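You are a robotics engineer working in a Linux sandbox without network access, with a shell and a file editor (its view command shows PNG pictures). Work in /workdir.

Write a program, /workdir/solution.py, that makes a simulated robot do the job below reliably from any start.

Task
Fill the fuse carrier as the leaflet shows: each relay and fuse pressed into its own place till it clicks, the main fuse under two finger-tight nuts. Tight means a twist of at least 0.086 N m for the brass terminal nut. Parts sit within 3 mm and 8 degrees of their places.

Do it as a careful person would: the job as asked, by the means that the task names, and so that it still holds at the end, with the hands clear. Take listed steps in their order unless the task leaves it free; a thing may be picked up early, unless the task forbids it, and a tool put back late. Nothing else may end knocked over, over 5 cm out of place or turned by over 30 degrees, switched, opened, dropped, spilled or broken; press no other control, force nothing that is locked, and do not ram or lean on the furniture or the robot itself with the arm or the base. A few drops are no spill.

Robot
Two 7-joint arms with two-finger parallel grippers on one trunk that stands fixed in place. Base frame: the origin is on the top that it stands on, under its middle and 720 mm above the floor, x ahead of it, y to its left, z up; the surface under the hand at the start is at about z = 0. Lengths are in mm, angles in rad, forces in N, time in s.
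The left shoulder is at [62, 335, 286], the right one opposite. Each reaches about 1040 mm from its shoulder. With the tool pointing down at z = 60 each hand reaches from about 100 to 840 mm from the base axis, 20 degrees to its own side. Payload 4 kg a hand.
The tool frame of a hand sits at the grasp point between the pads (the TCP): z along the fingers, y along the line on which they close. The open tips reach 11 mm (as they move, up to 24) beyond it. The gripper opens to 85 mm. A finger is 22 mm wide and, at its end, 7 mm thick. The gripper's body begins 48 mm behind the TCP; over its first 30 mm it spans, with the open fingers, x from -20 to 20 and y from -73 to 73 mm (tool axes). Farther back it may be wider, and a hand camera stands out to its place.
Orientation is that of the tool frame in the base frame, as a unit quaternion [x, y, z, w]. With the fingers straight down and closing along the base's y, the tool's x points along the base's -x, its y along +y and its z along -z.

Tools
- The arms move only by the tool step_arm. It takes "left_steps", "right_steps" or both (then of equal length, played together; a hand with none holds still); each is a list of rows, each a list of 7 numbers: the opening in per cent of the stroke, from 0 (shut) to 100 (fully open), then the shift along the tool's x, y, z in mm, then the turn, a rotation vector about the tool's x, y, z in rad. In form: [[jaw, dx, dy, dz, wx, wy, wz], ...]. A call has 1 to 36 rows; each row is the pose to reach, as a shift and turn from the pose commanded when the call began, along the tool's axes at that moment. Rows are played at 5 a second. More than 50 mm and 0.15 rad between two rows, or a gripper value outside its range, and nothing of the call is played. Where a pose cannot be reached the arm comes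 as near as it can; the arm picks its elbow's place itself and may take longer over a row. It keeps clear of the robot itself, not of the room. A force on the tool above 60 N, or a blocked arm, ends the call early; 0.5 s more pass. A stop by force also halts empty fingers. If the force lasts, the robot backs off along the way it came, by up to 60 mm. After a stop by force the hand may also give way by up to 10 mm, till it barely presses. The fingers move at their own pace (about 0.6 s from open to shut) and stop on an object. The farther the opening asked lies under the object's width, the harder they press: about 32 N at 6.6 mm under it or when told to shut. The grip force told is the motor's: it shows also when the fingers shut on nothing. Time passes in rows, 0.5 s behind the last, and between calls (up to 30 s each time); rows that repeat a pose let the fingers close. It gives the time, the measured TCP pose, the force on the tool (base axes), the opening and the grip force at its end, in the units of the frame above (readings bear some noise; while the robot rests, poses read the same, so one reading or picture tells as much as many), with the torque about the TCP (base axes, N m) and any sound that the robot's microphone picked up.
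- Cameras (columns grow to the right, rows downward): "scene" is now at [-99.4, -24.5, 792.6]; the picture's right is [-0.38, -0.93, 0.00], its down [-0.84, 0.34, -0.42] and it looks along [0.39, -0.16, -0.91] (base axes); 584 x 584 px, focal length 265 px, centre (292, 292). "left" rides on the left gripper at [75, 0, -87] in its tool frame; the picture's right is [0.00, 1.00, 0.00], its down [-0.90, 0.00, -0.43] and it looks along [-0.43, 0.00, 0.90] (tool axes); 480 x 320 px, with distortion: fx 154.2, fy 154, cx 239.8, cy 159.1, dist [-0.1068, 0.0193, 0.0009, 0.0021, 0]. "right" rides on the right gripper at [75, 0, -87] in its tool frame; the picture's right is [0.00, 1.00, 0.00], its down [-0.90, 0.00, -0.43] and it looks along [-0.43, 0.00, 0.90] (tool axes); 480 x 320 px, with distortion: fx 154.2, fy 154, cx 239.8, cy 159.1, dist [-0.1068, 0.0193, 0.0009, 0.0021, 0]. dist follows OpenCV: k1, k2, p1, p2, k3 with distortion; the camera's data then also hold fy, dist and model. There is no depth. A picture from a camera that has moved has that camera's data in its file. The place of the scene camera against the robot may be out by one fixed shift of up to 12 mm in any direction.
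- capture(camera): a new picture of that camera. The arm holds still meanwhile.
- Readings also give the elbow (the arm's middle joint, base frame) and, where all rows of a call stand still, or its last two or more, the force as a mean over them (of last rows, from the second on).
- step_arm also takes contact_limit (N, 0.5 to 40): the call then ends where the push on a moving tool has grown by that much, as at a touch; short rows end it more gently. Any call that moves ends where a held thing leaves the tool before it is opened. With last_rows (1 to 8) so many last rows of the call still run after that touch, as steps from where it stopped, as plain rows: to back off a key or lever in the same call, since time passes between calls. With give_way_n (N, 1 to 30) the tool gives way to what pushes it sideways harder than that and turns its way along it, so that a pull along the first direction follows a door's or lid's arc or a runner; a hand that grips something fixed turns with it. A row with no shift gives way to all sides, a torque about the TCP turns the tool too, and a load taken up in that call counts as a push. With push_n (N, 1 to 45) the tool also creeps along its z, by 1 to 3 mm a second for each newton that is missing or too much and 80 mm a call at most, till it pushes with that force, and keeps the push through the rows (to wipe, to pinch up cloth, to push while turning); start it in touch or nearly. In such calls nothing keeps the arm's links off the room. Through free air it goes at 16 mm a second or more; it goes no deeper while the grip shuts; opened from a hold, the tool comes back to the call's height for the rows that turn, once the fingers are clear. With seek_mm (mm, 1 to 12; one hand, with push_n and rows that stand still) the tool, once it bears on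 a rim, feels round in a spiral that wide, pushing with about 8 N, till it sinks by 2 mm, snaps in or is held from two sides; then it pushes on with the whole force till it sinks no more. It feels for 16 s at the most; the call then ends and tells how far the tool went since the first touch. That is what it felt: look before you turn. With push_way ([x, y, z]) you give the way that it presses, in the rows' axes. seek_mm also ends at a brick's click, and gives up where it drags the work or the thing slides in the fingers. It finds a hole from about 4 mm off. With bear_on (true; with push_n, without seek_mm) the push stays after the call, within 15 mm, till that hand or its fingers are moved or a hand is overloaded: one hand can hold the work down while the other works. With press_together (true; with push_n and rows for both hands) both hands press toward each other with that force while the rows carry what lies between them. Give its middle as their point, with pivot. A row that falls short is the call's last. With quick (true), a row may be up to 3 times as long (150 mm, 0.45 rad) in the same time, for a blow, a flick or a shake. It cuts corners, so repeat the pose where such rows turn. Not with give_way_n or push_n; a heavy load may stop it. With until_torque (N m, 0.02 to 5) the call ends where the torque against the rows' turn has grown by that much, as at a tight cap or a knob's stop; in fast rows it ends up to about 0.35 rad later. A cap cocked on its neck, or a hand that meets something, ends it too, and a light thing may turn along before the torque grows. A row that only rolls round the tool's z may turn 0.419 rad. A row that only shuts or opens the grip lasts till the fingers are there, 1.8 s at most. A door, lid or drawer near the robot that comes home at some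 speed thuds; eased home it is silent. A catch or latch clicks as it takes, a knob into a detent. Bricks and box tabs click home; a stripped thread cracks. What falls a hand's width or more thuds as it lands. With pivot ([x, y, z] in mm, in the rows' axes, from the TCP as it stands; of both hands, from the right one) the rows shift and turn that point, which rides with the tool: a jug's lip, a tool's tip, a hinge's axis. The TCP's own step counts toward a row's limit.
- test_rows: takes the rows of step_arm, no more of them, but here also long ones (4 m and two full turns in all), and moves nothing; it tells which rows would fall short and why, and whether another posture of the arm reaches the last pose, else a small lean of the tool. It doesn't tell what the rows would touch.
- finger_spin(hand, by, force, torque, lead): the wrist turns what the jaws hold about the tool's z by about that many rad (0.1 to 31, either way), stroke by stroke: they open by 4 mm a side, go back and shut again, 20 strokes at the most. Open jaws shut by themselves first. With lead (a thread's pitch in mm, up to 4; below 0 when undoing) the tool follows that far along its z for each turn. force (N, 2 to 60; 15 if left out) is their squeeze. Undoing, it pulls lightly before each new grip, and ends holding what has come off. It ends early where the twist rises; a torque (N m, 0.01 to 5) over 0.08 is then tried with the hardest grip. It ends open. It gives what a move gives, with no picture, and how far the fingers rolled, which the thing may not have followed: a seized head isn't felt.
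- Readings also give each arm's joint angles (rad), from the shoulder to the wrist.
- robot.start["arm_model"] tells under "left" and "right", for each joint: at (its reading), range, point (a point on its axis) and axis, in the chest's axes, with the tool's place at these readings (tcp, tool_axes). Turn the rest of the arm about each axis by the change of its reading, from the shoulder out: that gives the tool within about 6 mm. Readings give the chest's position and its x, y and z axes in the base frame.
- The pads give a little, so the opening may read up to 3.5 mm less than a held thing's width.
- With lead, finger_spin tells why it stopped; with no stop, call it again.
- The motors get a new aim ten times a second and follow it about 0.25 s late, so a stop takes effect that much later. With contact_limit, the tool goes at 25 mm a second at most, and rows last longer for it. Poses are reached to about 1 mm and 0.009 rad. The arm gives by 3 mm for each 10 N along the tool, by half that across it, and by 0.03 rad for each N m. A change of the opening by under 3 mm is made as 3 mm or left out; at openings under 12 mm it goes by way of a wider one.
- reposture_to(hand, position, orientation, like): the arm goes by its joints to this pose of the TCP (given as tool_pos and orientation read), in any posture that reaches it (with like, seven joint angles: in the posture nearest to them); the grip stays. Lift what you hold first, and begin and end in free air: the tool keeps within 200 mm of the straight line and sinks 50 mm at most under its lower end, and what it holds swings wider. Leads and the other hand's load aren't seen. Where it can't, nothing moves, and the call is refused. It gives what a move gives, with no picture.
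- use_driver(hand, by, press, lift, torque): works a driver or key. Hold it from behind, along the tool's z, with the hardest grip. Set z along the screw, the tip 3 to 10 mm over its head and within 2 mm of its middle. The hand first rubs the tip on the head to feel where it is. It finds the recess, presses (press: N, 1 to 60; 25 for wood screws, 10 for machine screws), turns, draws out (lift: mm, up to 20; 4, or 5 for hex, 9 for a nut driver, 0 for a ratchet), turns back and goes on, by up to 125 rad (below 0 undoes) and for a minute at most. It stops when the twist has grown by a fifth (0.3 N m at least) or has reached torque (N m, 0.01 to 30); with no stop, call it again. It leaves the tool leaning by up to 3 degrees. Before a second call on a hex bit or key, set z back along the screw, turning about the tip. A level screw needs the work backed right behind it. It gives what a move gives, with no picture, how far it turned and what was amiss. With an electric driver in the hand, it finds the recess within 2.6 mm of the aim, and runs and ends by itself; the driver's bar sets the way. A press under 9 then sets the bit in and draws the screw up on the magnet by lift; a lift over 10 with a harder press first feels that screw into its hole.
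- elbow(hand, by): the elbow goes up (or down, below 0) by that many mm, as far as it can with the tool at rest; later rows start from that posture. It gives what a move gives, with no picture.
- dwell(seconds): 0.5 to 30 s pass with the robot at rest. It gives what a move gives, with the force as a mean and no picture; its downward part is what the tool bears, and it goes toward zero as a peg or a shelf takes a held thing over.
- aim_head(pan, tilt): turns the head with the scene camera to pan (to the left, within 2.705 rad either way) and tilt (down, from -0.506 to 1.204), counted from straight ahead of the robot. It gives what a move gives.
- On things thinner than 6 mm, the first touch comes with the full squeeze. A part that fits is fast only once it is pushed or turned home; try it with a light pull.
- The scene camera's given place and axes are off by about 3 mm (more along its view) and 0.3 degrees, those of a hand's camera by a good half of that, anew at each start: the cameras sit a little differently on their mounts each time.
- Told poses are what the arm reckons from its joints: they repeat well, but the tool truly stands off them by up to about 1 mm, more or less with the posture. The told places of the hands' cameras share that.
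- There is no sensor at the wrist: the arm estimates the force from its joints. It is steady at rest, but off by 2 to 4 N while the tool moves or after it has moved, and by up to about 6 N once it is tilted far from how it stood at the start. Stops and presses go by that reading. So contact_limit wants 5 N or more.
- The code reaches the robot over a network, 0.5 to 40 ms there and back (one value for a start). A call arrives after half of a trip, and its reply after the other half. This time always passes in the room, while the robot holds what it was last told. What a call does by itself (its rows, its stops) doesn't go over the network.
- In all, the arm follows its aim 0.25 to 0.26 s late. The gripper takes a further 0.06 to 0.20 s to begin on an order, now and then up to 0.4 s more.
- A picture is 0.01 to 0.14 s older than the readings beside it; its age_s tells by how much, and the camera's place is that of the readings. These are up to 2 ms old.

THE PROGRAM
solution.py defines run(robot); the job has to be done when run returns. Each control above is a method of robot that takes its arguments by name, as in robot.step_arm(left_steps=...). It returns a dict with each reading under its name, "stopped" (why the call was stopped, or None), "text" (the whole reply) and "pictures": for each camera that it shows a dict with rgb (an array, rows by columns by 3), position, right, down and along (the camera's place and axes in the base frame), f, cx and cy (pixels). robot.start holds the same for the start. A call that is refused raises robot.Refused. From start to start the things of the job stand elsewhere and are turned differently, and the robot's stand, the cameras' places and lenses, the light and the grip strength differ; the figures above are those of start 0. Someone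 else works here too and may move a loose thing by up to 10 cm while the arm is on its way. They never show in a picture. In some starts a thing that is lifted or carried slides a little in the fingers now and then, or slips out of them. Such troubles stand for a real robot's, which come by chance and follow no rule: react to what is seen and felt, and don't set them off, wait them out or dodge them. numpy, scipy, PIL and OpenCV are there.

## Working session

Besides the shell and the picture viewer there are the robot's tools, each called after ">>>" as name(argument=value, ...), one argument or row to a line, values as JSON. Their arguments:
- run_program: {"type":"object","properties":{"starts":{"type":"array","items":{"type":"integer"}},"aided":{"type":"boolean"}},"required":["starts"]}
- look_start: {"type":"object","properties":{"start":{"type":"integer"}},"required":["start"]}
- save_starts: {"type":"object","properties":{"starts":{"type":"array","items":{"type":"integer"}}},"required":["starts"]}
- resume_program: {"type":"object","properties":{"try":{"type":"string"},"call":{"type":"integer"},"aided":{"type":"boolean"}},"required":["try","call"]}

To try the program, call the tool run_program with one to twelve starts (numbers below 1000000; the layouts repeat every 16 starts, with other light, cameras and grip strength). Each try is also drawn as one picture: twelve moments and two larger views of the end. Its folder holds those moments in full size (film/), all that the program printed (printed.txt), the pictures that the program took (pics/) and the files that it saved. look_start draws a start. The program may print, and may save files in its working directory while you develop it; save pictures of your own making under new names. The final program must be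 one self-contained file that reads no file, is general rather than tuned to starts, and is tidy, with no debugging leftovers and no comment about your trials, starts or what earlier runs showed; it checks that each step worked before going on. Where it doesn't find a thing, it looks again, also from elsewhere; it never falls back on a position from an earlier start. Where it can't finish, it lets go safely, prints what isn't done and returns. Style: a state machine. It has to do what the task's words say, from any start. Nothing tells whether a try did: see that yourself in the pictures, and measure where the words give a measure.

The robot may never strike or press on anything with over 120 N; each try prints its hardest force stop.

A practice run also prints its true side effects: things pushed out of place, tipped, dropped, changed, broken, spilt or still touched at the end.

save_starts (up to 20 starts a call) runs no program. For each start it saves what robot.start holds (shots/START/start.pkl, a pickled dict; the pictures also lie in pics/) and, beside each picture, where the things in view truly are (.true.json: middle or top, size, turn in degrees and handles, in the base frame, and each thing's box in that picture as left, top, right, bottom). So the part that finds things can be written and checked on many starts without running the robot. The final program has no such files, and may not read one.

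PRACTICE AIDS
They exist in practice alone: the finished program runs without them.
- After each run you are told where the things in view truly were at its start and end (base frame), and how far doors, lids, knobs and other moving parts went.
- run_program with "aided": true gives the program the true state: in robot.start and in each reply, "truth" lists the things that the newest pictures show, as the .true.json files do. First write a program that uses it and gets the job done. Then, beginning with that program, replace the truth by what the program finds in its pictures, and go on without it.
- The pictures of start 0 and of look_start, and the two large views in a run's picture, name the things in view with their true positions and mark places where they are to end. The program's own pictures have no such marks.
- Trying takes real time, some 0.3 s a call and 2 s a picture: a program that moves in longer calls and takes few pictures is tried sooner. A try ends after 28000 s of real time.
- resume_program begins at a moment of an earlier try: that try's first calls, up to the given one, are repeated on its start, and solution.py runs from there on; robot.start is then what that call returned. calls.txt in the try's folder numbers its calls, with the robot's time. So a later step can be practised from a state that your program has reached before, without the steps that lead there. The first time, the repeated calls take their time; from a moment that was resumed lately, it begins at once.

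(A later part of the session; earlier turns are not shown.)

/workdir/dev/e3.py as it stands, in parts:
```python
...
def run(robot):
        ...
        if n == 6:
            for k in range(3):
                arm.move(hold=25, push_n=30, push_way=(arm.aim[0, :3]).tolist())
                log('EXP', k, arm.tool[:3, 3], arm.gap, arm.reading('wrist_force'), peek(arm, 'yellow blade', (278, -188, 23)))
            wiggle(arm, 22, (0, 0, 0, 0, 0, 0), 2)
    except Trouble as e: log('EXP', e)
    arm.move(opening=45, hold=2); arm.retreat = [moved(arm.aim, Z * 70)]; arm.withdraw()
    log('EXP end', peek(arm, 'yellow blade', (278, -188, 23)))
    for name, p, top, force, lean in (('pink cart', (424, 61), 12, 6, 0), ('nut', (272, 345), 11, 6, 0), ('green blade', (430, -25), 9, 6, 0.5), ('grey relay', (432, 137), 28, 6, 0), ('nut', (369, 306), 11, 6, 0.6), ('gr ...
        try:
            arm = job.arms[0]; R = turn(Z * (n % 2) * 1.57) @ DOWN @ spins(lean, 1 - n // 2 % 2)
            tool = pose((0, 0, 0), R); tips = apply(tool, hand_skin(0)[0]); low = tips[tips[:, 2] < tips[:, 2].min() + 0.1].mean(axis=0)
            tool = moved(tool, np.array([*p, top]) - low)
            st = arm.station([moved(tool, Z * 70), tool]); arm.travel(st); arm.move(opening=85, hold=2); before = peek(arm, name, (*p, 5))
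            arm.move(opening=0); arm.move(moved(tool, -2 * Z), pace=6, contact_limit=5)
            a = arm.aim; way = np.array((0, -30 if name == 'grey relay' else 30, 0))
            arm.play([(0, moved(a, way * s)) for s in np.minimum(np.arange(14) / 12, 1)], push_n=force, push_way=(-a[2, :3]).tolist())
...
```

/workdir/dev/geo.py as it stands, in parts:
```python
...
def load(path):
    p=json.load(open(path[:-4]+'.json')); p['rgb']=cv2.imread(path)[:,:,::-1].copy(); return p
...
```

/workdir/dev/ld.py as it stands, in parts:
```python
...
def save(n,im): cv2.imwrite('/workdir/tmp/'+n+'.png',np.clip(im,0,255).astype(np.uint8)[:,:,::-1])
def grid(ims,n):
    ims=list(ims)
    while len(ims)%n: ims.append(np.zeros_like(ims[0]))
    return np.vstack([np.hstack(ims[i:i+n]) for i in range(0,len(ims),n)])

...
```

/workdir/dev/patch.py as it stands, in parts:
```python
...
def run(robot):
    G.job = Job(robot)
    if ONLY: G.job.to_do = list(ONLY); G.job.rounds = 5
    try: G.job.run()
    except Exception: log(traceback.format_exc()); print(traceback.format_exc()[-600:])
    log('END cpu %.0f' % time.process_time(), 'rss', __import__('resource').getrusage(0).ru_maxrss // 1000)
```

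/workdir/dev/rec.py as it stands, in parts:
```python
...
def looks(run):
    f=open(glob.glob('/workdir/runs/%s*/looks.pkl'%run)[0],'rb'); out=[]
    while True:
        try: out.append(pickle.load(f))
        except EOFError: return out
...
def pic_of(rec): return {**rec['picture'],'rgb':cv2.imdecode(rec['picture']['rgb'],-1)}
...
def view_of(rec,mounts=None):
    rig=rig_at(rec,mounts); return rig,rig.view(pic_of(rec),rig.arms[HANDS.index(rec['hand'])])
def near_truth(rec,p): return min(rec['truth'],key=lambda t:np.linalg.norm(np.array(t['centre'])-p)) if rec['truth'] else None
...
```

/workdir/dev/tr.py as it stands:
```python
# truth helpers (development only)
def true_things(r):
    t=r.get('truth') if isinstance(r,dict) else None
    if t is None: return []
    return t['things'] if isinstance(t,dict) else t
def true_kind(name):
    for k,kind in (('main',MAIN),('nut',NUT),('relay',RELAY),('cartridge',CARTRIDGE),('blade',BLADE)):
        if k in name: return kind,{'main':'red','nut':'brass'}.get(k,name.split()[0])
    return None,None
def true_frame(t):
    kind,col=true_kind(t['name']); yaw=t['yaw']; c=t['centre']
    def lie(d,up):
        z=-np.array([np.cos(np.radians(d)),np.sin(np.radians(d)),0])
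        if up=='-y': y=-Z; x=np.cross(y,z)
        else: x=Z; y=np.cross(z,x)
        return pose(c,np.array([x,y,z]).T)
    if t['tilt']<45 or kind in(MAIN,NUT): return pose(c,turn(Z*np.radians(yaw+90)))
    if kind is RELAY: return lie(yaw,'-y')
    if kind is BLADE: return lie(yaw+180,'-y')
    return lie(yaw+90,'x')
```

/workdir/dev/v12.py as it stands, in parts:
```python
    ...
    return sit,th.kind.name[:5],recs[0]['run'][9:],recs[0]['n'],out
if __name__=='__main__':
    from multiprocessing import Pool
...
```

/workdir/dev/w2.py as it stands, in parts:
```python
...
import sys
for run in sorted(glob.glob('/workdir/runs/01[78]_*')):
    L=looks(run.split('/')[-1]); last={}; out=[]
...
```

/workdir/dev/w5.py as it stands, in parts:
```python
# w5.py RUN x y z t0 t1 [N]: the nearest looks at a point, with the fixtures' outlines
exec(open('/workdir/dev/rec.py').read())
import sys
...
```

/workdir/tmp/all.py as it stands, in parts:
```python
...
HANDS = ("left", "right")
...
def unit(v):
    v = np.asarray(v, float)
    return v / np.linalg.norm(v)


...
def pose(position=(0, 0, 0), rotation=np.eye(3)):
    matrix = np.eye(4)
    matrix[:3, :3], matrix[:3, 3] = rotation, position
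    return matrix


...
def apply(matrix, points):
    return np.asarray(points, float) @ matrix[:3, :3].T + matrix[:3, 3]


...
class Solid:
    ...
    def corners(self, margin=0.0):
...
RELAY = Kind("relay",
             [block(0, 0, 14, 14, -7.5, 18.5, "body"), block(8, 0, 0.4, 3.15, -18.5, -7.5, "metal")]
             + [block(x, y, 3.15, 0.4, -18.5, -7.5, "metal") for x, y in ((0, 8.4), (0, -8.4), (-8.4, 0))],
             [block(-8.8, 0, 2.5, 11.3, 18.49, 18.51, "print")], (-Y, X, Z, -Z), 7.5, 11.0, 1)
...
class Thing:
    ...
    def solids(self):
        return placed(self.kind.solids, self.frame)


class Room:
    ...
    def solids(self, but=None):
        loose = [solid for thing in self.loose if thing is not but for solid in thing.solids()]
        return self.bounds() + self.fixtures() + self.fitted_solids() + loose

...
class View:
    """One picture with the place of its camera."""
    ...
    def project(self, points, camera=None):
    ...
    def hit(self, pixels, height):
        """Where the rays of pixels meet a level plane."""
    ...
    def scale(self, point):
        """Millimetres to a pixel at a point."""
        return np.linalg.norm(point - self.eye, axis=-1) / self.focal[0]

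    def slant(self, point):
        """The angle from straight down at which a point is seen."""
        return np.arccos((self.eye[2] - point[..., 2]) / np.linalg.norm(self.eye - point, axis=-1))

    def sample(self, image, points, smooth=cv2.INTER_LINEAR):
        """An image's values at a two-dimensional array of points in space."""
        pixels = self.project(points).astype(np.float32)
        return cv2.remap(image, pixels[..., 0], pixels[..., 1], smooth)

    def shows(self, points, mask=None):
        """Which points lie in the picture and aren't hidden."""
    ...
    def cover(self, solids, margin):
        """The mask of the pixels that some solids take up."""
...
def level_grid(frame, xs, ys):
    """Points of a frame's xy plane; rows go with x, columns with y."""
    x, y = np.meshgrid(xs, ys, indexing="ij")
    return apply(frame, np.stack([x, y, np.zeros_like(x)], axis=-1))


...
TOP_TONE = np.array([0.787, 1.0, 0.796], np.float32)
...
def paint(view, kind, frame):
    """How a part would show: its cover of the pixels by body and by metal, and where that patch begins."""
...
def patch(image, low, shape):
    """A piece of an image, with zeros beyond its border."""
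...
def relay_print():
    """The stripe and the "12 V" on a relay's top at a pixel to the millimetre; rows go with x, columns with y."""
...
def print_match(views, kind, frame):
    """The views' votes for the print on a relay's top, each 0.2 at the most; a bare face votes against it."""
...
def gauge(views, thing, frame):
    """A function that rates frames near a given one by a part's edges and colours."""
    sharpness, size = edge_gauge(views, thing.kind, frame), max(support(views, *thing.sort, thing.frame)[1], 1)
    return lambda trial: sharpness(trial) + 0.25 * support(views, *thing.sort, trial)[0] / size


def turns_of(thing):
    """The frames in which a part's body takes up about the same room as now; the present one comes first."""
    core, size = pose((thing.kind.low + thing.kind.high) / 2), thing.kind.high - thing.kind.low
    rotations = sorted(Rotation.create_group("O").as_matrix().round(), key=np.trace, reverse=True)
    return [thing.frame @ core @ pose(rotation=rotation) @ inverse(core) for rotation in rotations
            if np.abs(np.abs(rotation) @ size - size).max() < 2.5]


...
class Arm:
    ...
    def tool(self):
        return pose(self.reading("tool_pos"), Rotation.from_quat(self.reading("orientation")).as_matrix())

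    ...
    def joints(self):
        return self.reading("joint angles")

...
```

```bash
cd /workdir && cat > dev/w6.py <<'E'
import glob,sys,numpy as np
np.set_printoptions(precision=2,suppress=True,linewidth=200)
rows=[]
for f in glob.glob('/workdir/runs/%s*/joints.txt'%sys.argv[1]):
    for l in open(f):
        n,h,a,b,c,dt=l.split(';'); a,b,c=(np.array(eval(x)) for x in (a,b,c)); rows.append((np.abs(b-a).max(),np.abs(b-c).max(),float(dt),f.split('/')[-2],n,h,a,b,c))
R=np.array([r[:3] for r in rows]); print(len(R),'off pct',np.percentile(R[:,1],[50,75,90,95,99,100]))
k=np.polyfit(R[:,0],R[:,2],1); res=R[:,2]-np.polyval(k,R[:,0]); print('dt fit',k,'res',np.percentile(res,[0,5,50,95,99,100]))
for i in np.argsort(-R[:,1])[:int(sys.argv[2])]: r=rows[i]; print(r[3:6],'dt',r[2],'from',r[6],'like',r[8],'got',r[7]-r[8])
for i in np.argsort(-res)[:int(sys.argv[2])]: r=rows[i]; print(r[3:6],'dt',r[2],'res %.1f'%res[i],'span',r[7]-r[6])
E
python3 dev/w6.py 019 4; cat src/20_chain.py | sed -n 1,62p
```

```text
115 off pct [0.02 0.05 0.07 0.07 0.07 0.08]
dt fit [2.5  1.71] res [-1.03 -0.96 -0.28  5.04  6.38  6.67]
('019_start56', '7', 'left') dt 6.7 from [ 0.31  0.46 -0.85  2.03  0.46  0.85  0.03] like [ 0.28  0.47 -0.89  2.02  0.49  0.87 -2.1 ] got [ 0.05 -0.03  0.08  0.   -0.05 -0.02  0.05]
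('019_start40', '7', 'left') dt 6.8 from [ 0.16  0.57 -1.09  2.01  0.63  0.95  0.04] like [ 0.14  0.6  -1.14  2.01  0.67  0.96 -2.1 ] got [ 0.03 -0.04  0.07  0.   -0.06 -0.04  0.06]
('019_start24', '7', 'left') dt 6.7 from [ 0.3   0.48 -0.87  2.01  0.48  0.87  0.02] like [ 0.28  0.48 -0.9   2.01  0.49  0.88 -2.1 ] got [ 0.04 -0.03  0.07  0.   -0.05 -0.02  0.05]
('019_start8', '7', 'left') dt 6.7 from [ 0.14  0.57 -1.09  2.01  0.63  0.94  0.  ] like [ 0.14  0.57 -1.09  2.01  0.63  0.94 -2.1 ] got [ 0.03 -0.04  0.07  0.   -0.06 -0.03  0.06]
('019_start56', '20', 'right') dt 10.0 res 6.7 span [-0.65 -0.16  0.55 -0.19 -0.33  0.24 -0.  ]
('019_start72', '20', 'right') dt 9.8 res 6.5 span [-0.65 -0.13  0.44 -0.21 -0.29  0.16  0.04]
('019_start8', '20', 'right') dt 9.4 res 5.9 span [-0.71 -0.1   0.33 -0.2  -0.22  0.19 -0.02]
('019_start40', '20', 'right') dt 8.6 res 5.3 span [-0.65 -0.14  0.45 -0.2  -0.29  0.16  0.04]
# ---------------------------------------------------------------- arm kinematics

class Chain:
    """Closed-form kinematics of one arm; the first joint is the free parameter."""

    FIRST_JOINT = np.arange(-2.8, 2.81, 0.14)
    FLIP = np.diag([-1.0, -1.0, 1.0])

    def __init__(self, model, chest):
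        points = np.array(model["point"] + [model["tcp"]], float)
        axes = np.array(model["axis"], float)
        for i, angle in enumerate(model["at"]):
            back = turn(-unit(axes[i]) * angle)
            points[i + 1:] = (points[i + 1:] - points[i]) @ back.T + points[i]
            axes[i + 1:] = axes[i + 1:] @ back.T
        self.sign = np.sign(axes.sum(axis=1))
        self.range = np.array(model["range"], float)
        self.shoulder = np.array([*points[0, :2], points[1, 2]]) + chest
        self.upper, self.fore, self.hand = np.diff(points[[1, 3, 5, 7], 2])
        self.offsets = points[2, 1] - points[0, 1], points[5, 1] - points[2, 1]

    def forward(self, joints):
        """Elbows, wrists, tool positions and tool rotations for a stack of postures."""
        a = np.atleast_2d(joints) * self.sign
        r = spins(a[:, 0], 2) @ spins(a[:, 1], 1)
        elbow = self.shoulder + r[:, :, 1] * self.offsets[0]
        r = r @ spins(a[:, 2], 2)
        elbow = elbow + r @ [0, self.offsets[1], self.upper]
        r = r @ spins(a[:, 3], 1)
        wrist = elbow + r[:, :, 2] * self.fore
        r = r @ spins(a[:, 4], 2) @ spins(a[:, 5], 1) @ spins(a[:, 6], 2) @ self.FLIP
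        return elbow, wrist, wrist + r[:, :, 2] * self.hand, r

    def postures(self, tool, first=FIRST_JOINT):
        """All postures within the joints' ranges that reach a tool pose."""
        a1 = np.tile(first * self.sign[0], 2)
        side = np.repeat([1.0, -1.0], len(first))
        u = (tool[:3, 3] - self.hand * tool[:3, 2] - self.shoulder) @ spins(a1, 2) - self.offsets[0] * Y
        c4 = ((u ** 2).sum(axis=1) - self.offsets[1] ** 2 - self.upper ** 2 - self.fore ** 2)
        c4 /= 2 * self.upper * self.fore
        a4 = np.arccos(np.clip(c4, -1, 1))
        vx, vy, vz = self.fore * np.sin(a4), self.offsets[1], self.upper + self.fore * np.cos(a4)
        rest = vx ** 2 + vy ** 2 - u[:, 1] ** 2
        ok = (rest > 0) & (a4 > self.range[3, 0]) & (a4 < self.range[3, 1])
        if not ok.any():
            return np.zeros((0, 7))
        a1, a4, u, vx, vz, wx = a1[ok], a4[ok], u[ok], vx[ok], vz[ok], side[ok] * np.sqrt(rest[ok])
        a3 = np.arctan2(u[:, 1], wx) - np.arctan2(vy, vx)
        a2 = np.arctan2(u[:, 0], u[:, 2]) - np.arctan2(wx, vz)
        r = spins(a1, 2) @ spins(a2, 1) @ spins(a3, 2) @ spins(a4, 1)
        w = r.transpose(0, 2, 1) @ tool[:3, :3] @ self.FLIP
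        a = np.c_[a1, a2, a3, a4, np.arctan2(w[:, 1, 2], w[:, 0, 2]),
                  np.arccos(np.clip(w[:, 2, 2], -1, 1)), np.arctan2(w[:, 2, 1], -w[:, 2, 0])]
        mirrored = a * [1, 1, 1, 1, 1, -1, 1] + [0, 0, 0, 0, math.pi, 0, math.pi]
        joints = wrap(np.vstack([a, mirrored]) * self.sign)
        return joints[self.slack(joints).min(axis=1) > 0]

    def slack(self, joints):
        """How far each joint is from its nearer end."""
        return np.minimum(joints - self.range[:, 0], self.range[:, 1] - joints)
```

```bash
cd /workdir && cat > dev/w7.py <<'E'
# lightness of black and grey relays in all looks
exec(open('/workdir/dev/rec.py').read())
import sys
from multiprocessing import Pool
def one(run):
    out=[]
    for r in looks(run.split('/')[-1]):
        ts=[t for t in r['truth'] if t['name'] in('black relay','grey relay') and t['centre'][2]<20]
        v0=View(pic_of(r)); ts=[t for t in ts if v0.shows(np.array([t['centre']],float))[0] and v0.scale(np.array(t['centre'],float))<2.6 and v0.slant(np.array(t['centre'],float))<0.9]
        if not ts or r['n']<6: continue
        rig,v=view_of(r)
        for t in ts:
            f=true_frame(t); cover,low=paint(v,RELAY,f); m=cv2.erode((cover[...,0]>0.9).astype(np.uint8),np.ones((3,3)))>0
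            free=patch(v.free,low,cover.shape[:2])>0
            if m.sum()<20 or free[m].mean()<0.8: continue
            l=patch(v.tints.light,low,cover.shape[:2])[m&free]
            out.append((run[-11:],r['n'],r['state'],t['name'][:4],t['tilt'],tuple(t['centre']),float(v.scale(f[:3,3])),*np.percentile(l,[10,25,50,75])))
    return out
if __name__=='__main__':
    with Pool(2) as p: R=sum(p.map(one,sorted(glob.glob('/workdir/runs/01[78]_*'))),[])
    pickle.dump(R,open('/workdir/tmp/light.pkl','wb'))
    for near in (1,0):
      for c in ('blac','grey'):
        A=np.array([r[7:] for r in R if r[3]==c and (r[6]<1.45)==near]); print(c,'near' if near else 'far',len(A)); print(np.percentile(A,[0,2,10,50,90,98,100],axis=0).T.round(2).tolist())
E
OMP_NUM_THREADS=1 timeout 560 python3 dev/w7.py
```

```text
blac near 268
[[0.04, 0.05, 0.09, 0.19, 0.53, 0.9, 1.01], [0.06, 0.08, 0.14, 0.32, 0.77, 1.04, 1.22], [0.11, 0.17, 0.28, 0.44, 0.9, 1.13, 1.28], [0.14, 0.21, 0.32, 0.52, 1.04, 1.33, 2.16]]
grey near 93
[[0.28, 0.33, 0.43, 0.84, 1.22, 1.53, 1.93], [0.37, 0.39, 0.64, 1.19, 1.57, 1.73, 2.06], [0.63, 0.81, 1.07, 1.5, 1.66, 1.83, 2.21], [0.91, 1.0, 1.15, 1.59, 1.77, 1.96, 2.33]]
blac far 200
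[[0.02, 0.04, 0.06, 0.11, 0.33, 0.47, 0.74], [0.06, 0.07, 0.09, 0.18, 0.46, 0.75, 1.02], [0.14, 0.19, 0.26, 0.42, 0.66, 0.83, 1.06], [0.17, 0.28, 0.37, 0.48, 0.79, 0.97, 1.08]]
grey far 115
[[0.19, 0.26, 0.33, 0.59, 0.87, 1.47, 1.52], [0.27, 0.38, 0.43, 0.83, 1.52, 1.62, 1.72], [0.44, 0.57, 1.03, 1.56, 1.65, 1.77, 2.21], [0.8, 1.25, 1.53, 1.65, 1.83, 2.04, 2.5]]
```

```bash
cd /workdir && python3 - <<'E'
s=open('/workdir/dev/w7.py').read()
a=s.index("            f=true_frame(t);"); b=s.index("            out.append(")
s=s[:a]+"""            f=true_frame(t); c=apply(f,(0,0,5.5)); top=apply(f,RELAY.solids[0].corners())[:,2].max()
            P=level_grid(pose((*c[:2],top)),np.arange(-8,9.),np.arange(-8,9.)); free=v.shows(P)
            if free.mean()<0.8: continue
            l=v.sample(v.tints.light,P)[free]
"""+s[b:]
s+="""    for c,sg in (('blac',-1),('grey',1)):
        for r in sorted([r for r in R if r[3]==c],key=lambda r:sg*r[8])[:14]: print(r[:6],np.round(r[6:],2))
"""
open('/workdir/dev/w7.py','w').write(s)
E
OMP_NUM_THREADS=1 timeout 560 python3 dev/w7.py | cut -c1-200
```

```text
blac near 269
[[0.1, 0.13, 0.21, 0.41, 0.84, 1.07, 1.26], [0.11, 0.14, 0.24, 0.45, 0.9, 1.11, 1.29], [0.12, 0.17, 0.27, 0.49, 0.95, 1.21, 1.31], [0.14, 0.19, 0.31, 0.52, 1.1, 1.76, 2.14]]
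grey near 93
[[0.79, 0.83, 1.04, 1.46, 1.63, 1.77, 2.11], [0.82, 0.87, 1.06, 1.5, 1.67, 1.82, 2.14], [0.85, 0.95, 1.1, 1.56, 1.75, 1.86, 2.27], [0.91, 1.0, 1.14, 1.6, 1.84, 2.14, 2.34]]
blac far 194
[[0.06, 0.16, 0.3, 0.42, 0.71, 0.91, 1.04], [0.1, 0.16, 0.32, 0.44, 0.73, 0.92, 1.05], [0.12, 0.26, 0.34, 0.45, 0.77, 1.06, 1.15], [0.15, 0.27, 0.35, 0.47, 0.85, 1.11, 2.01]]
grey far 115
[[0.77, 1.08, 1.49, 1.56, 1.68, 1.87, 2.12], [0.78, 1.13, 1.51, 1.59, 1.71, 1.92, 2.22], [0.79, 1.23, 1.53, 1.63, 1.83, 2.09, 2.48], [0.81, 1.32, 1.55, 1.66, 2.07, 2.34, 2.78]]
('018_start29', 17, 'inspect', 'blac', 90, (370.0, 165.0, 14.0)) [1.2 1.3 1.3 1.3 1.3]
('018_start38', 80, 'inspect', 'blac', 90, (133.0, 10.0, 14.0)) [1.1 1.1 1.2 1.3 1.3]
('018_start29', 37, 'inspect', 'blac', 90, (370.0, 165.0, 14.0)) [1.2 1.1 1.2 1.2 1.3]
('018_start38', 9, 'inspect', 'blac', 90, (133.0, 10.0, 14.0)) [1.  1.1 1.2 1.2 1.2]
('018_start26', 52, 'inspect', 'blac', 90, (347.0, 336.0, 14.0)) [1.2 1.1 1.1 1.2 1.2]
('018_start38', 78, 'inspect', 'blac', 90, (133.0, 10.0, 14.0)) [1.1 1.1 1.1 1.2 1.2]
('018_start38', 82, 'inspect', 'blac', 90, (133.0, 10.0, 14.0)) [1.1 1.1 1.1 1.1 1.2]
('018_start26', 44, 'inspect', 'blac', 90, (346.0, 340.0, 14.0)) [1.2 1.1 1.1 1.2 1.3]
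('018_start26', 43, 'inspect', 'blac', 90, (346.0, 340.0, 14.0)) [1.2 1.  1.1 1.1 1.1]
('017_start22', 14, 'tighten', 'blac', 90, (133.0, 10.0, 14.0)) [2.3 1.  1.1 1.1 1.1]
('018_start31', 30, 'hand_over', 'blac', 90, (470.0, 259.0, 14.0)) [1.7 1.  1.1 1.1 1.1]
('017_start23', 24, 'hand_over', 'blac', 90, (248.0, -5.0, 14.0)) [2.1 1.  1.1 1.1 1.1]
('018_start29', 40, 'inspect', 'blac', 90, (370.0, 165.0, 14.0)) [1.2 1.  1.  1.1 1.2]
('018_start38', 44, 'inspect', 'blac', 90, (133.0, 10.0, 14.0)) [1.1 0.9 1.  1.1 1.1]
('018_start29', 22, 'hand_over', 'grey', 90, (268.0, 446.0, 14.0)) [2.4 0.8 0.8 0.8 0.8]
('018_start38', 153, 'inspect', 'grey', 90, (457.0, 7.0, 14.0)) [1.2 0.8 0.8 0.8 0.9]
('018_start38', 70, 'find', 'grey', 90, (457.0, 7.0, 14.0)) [1.3 0.8 0.8 0.9 0.9]
('018_start38', 152, 'inspect', 'grey', 90, (457.0, 7.0, 14.0)) [1.2 0.8 0.9 1.  1.1]
('018_start31', 27, 'inspect', 'grey', 90, (312.0, 148.0, 14.0)) [1.3 0.9 0.9 1.  1. ]
('018_start40', 31, 'inspect', 'grey', 90, (432.0, 137.0, 14.0)) [1.2 0.9 1.  1.  1.1]
('017_start24', 27, 'inspect', 'grey', 90, (432.0, 137.0, 14.0)) [1.2 1.  1.  1.1 1.1]
('018_start30', 38, 'inspect', 'grey', 90, (156.0, 155.0, 14.0)) [1.2 1.  1.1 1.1 1.1]
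('018_start38', 165, 'inspect', 'grey', 90, (457.0, 7.0, 14.0)) [1.2 1.  1.1 1.1 1.1]
('018_start38', 55, 'find', 'grey', 90, (457.0, 7.0, 14.0)) [1.3 1.  1.1 1.1 1.1]
('018_start38', 166, 'inspect', 'grey', 90, (457.0, 7.0, 14.0)) [1.2 1.  1.1 1.1 1.1]
('017_start22', 31, 'inspect', 'grey', 90, (457.0, 7.0, 14.0)) [1.2 1.  1.1 1.1 1.2]
('017_start22', 137, 'hand_over', 'grey', 0, (441.0, -1.0, 19.0)) [1.5 1.  1.1 1.2 1.5]
('017_start18', 33, 'inspect', 'grey', 90, (410.0, 109.0, 14.0)) [1.3 1.  1.1 1.2 1.3]
```

```bash
cd /workdir && cat > dev/w8.py <<'E'
exec(open('/workdir/dev/rec.py').read())
import sys
from multiprocessing import Pool
def one(run):
    out=[]
    for r in looks(run.split('/')[-1]):
        ts=[t for t in r['truth'] if t['name'] in('black relay','grey relay') and t['centre'][2]<20]
        v0=View(pic_of(r)); ts=[t for t in ts if v0.shows(np.array([t['centre']],float))[0] and v0.scale(np.array(t['centre'],float))<2.6 and v0.slant(np.array(t['centre'],float))<0.9]
        if not ts or r['n']<6: continue
        rig,v=view_of(r); tc=rig.arms[HANDS.index(r['hand'])].top_colour
        for t in ts:
            f=true_frame(t); c=apply(f,(0,0,5.5)); top=apply(f,RELAY.solids[0].corners())[:,2].max()
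            P=level_grid(pose((*c[:2],top)),np.arange(-8,9.),np.arange(-8,9.)); free=v.shows(P)
            if free.mean()<0.8: continue
            rgb=np.percentile(v.sample(v.rgb,P)[free],30,axis=0)/tc*TOP_TONE
            u=v.hit(v.project(P[8,8]),0); G=level_grid(pose(u),np.arange(-50,51.,2),np.arange(-50,51.,2)); m=v.shows(G,v.bare)&(v.sample(v.tints.top,G)>0.5)
            if m.sum()<50: continue
            tab=np.median(v.sample(v.rgb,G)[m],axis=0)/tc*TOP_TONE
            ray=unit(v.eye-c)
            out.append((run[-11:],r['n'],r['state'],t['name'][:4],t['tilt'],tuple(t['centre']),float(v.scale(f[:3,3])),rgb,tab,ray,tc,np.percentile(v.sample(v.tints.light,P)[free],30)))
    return out
if __name__=='__main__':
    with Pool(2) as p: R=sum(p.map(one,sorted(glob.glob('/workdir/runs/01[78]_*'))),[])
    pickle.dump(R,open('/workdir/tmp/light.pkl','wb'))
E
OMP_NUM_THREADS=1 timeout 560 python3 dev/w8.py; cat > dev/w9.py <<'E'
exec(open('/workdir/dev/ld.py').read())
R=pickle.load(open('/workdir/tmp/light.pkl','rb')); im=np.full((500,1500,3),255,np.uint8)
for r in R:
    rgb,tab,ray,tc,l=r[7:]; col=(0,0,0) if r[3]=='blac' else (255,0,0)
    D=(tab[1]-(tab[0]+tab[2])/2)/0.2085
    cv2.circle(im,(int(tab.mean()/.861*250),int(500-rgb.mean()/.861*170)),2,col,-1)
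    cv2.circle(im,(500+int(tab.mean()/.861/D*200),int(500-rgb.mean()/.861/D*130)),2,col,-1)
    cv2.circle(im,(1000+int(np.arccos(ray[2])*500),int(500-l*200)),2,col,-1)
save('a',im)
E
python3 dev/w9.py
```

```text
(no output)
```

View /workdir/tmp/a.png

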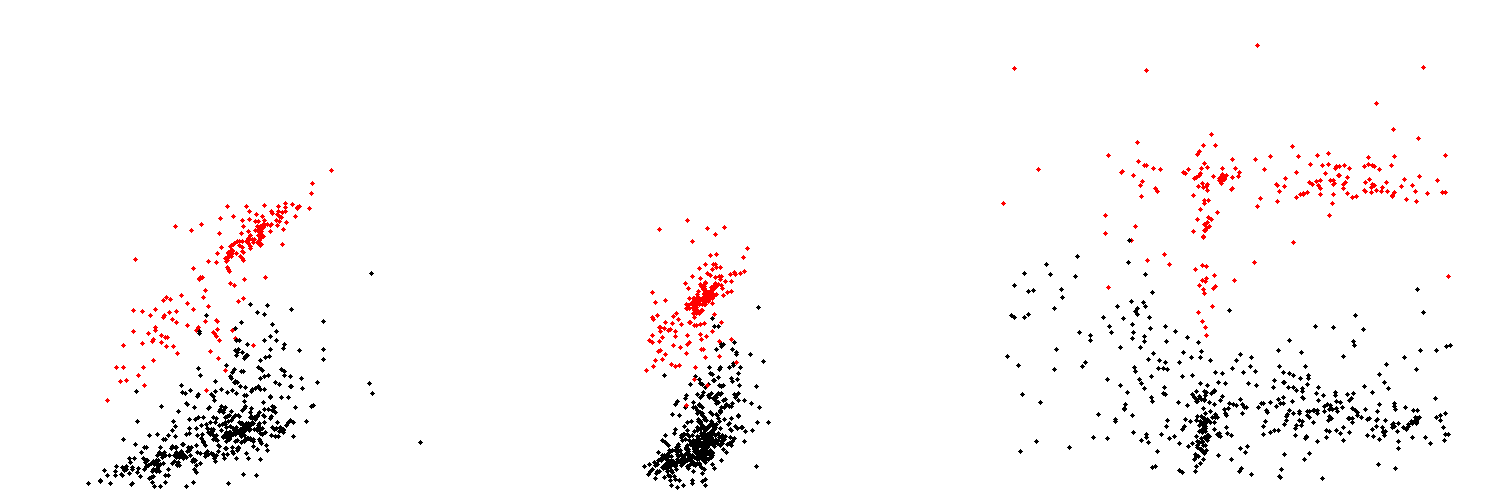

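```bash
cd /workdir && cat > dev/w10.py <<'E'
exec(open('/workdir/dev/rec.py').read())
L=looks('018_start25'); ims=[]
for ns in ((32,33),(34,35),(36,)):
    rv=[view_of(L[n]) for n in ns]; views=[v for _,v in rv]; arm=next(a for a in rv[0][0].arms if a.load); th=arm.load
    print(ns,'err',th.middle-near_truth(L[ns[0]],th.middle)['centre'])
    size=th.kind.high-th.kind.low
    for f in turns_of(th):
        if abs(np.abs(arm.tool[:3,1]@f[:3,:3])@size-arm.gap)<1:
            pm=print_match(views,RELAY,f); g=gauge(views,th,f)(f)
            if pm>0 or np.allclose(f,th.frame): print('  ',(th.frame[:3,:3].T@f[:3,:3]).round()[:,[0,2]].T.tolist(),'%.3f %.3f'%(g,pm))
    for v in views:
        top=th.frame@pose(Z*RELAY.high[2]); P=level_grid(top,np.arange(-22.5,23),np.arange(-21.5,22))
        ims.append(cv2.resize(np.dstack([v.sample(v.tints.whiteness,P)*150*v.shows(P)]*3),None,fx=5,fy=5,interpolation=0))
ims.append(cv2.resize(np.dstack([np.pad(relay_print(),9)]*3),None,fx=5,fy=5,interpolation=0))
save('a',grid(ims,6))
E
python3 dev/w10.py; cat dev/v19.py
```

```text
(32, 33) err [ 2.8 -0.3  3.5]
   [[1.0, -0.0, -0.0], [-0.0, -0.0, 1.0]] 0.563 0.400
(34, 35) err [1.6 1.5 2.6]
   [[1.0, 0.0, -0.0], [-0.0, -0.0, 1.0]] 0.577 0.200
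   [[-1.0, -0.0, 0.0], [-0.0, -0.0, 1.0]] 0.578 0.057
(36,) err [ 0.7 -0.5  6.2]
   [[1.0, 0.0, -0.0], [-0.0, -0.0, 1.0]] 0.462 0.078
   [[-1.0, -0.0, 0.0], [-0.0, -0.0, 1.0]] 0.455 0.110
# which changes the gated fit accepts (first measures only)
exec(open('/workdir/dev/rec.py').read())
pairs,held=pickle.load(open('/workdir/tmp/set.pkl','rb')); last=None; todo=[]
for recs in held:
    r=recs[0]; key=(r['run'],r['step'],r['state'])
    if not (last and last[0]==key and r['state']=='line_up' and r['n']==last[1]+1): todo.append(recs)
    last=(key,r['n'])
def one(recs):
    rig=rig_at(recs[0],recs[0]['mounts']); arm=next(a for a in rig.arms if a.load); th=arm.load
    f=held_frame([view_of(r,r['mounts'])[1] for r in recs],th,arm.tool,arm.gap); d,a=apart(f,th.frame)
    ts=[t for q in recs for t in q['truth'] if true_kind(t['name'])==th.sort and np.linalg.norm(t['centre']-th.middle)<25]
    if (d>0.1 or a>0.01) and a<1: return '%s:%d %s %s d%s %.0f %s'%(recs[0]['run'][9:],recs[0]['n'],recs[0]['state'][:4],th.kind.name[:4],((f[:3,3]-th.middle)@arm.tool[:3,:3])[::2],np.degrees(a),((ts[0]['centre']-th.middle)@arm.tool[:3,:3])[::2] if ts else '')
from multiprocessing import Pool
out=[x for x in Pool(2).map(one,todo) if x]; print(len(out),'of',len(todo)); print('; '.join(x for x in out if not (x[:2]=='20' and 'rela' in x)))
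```

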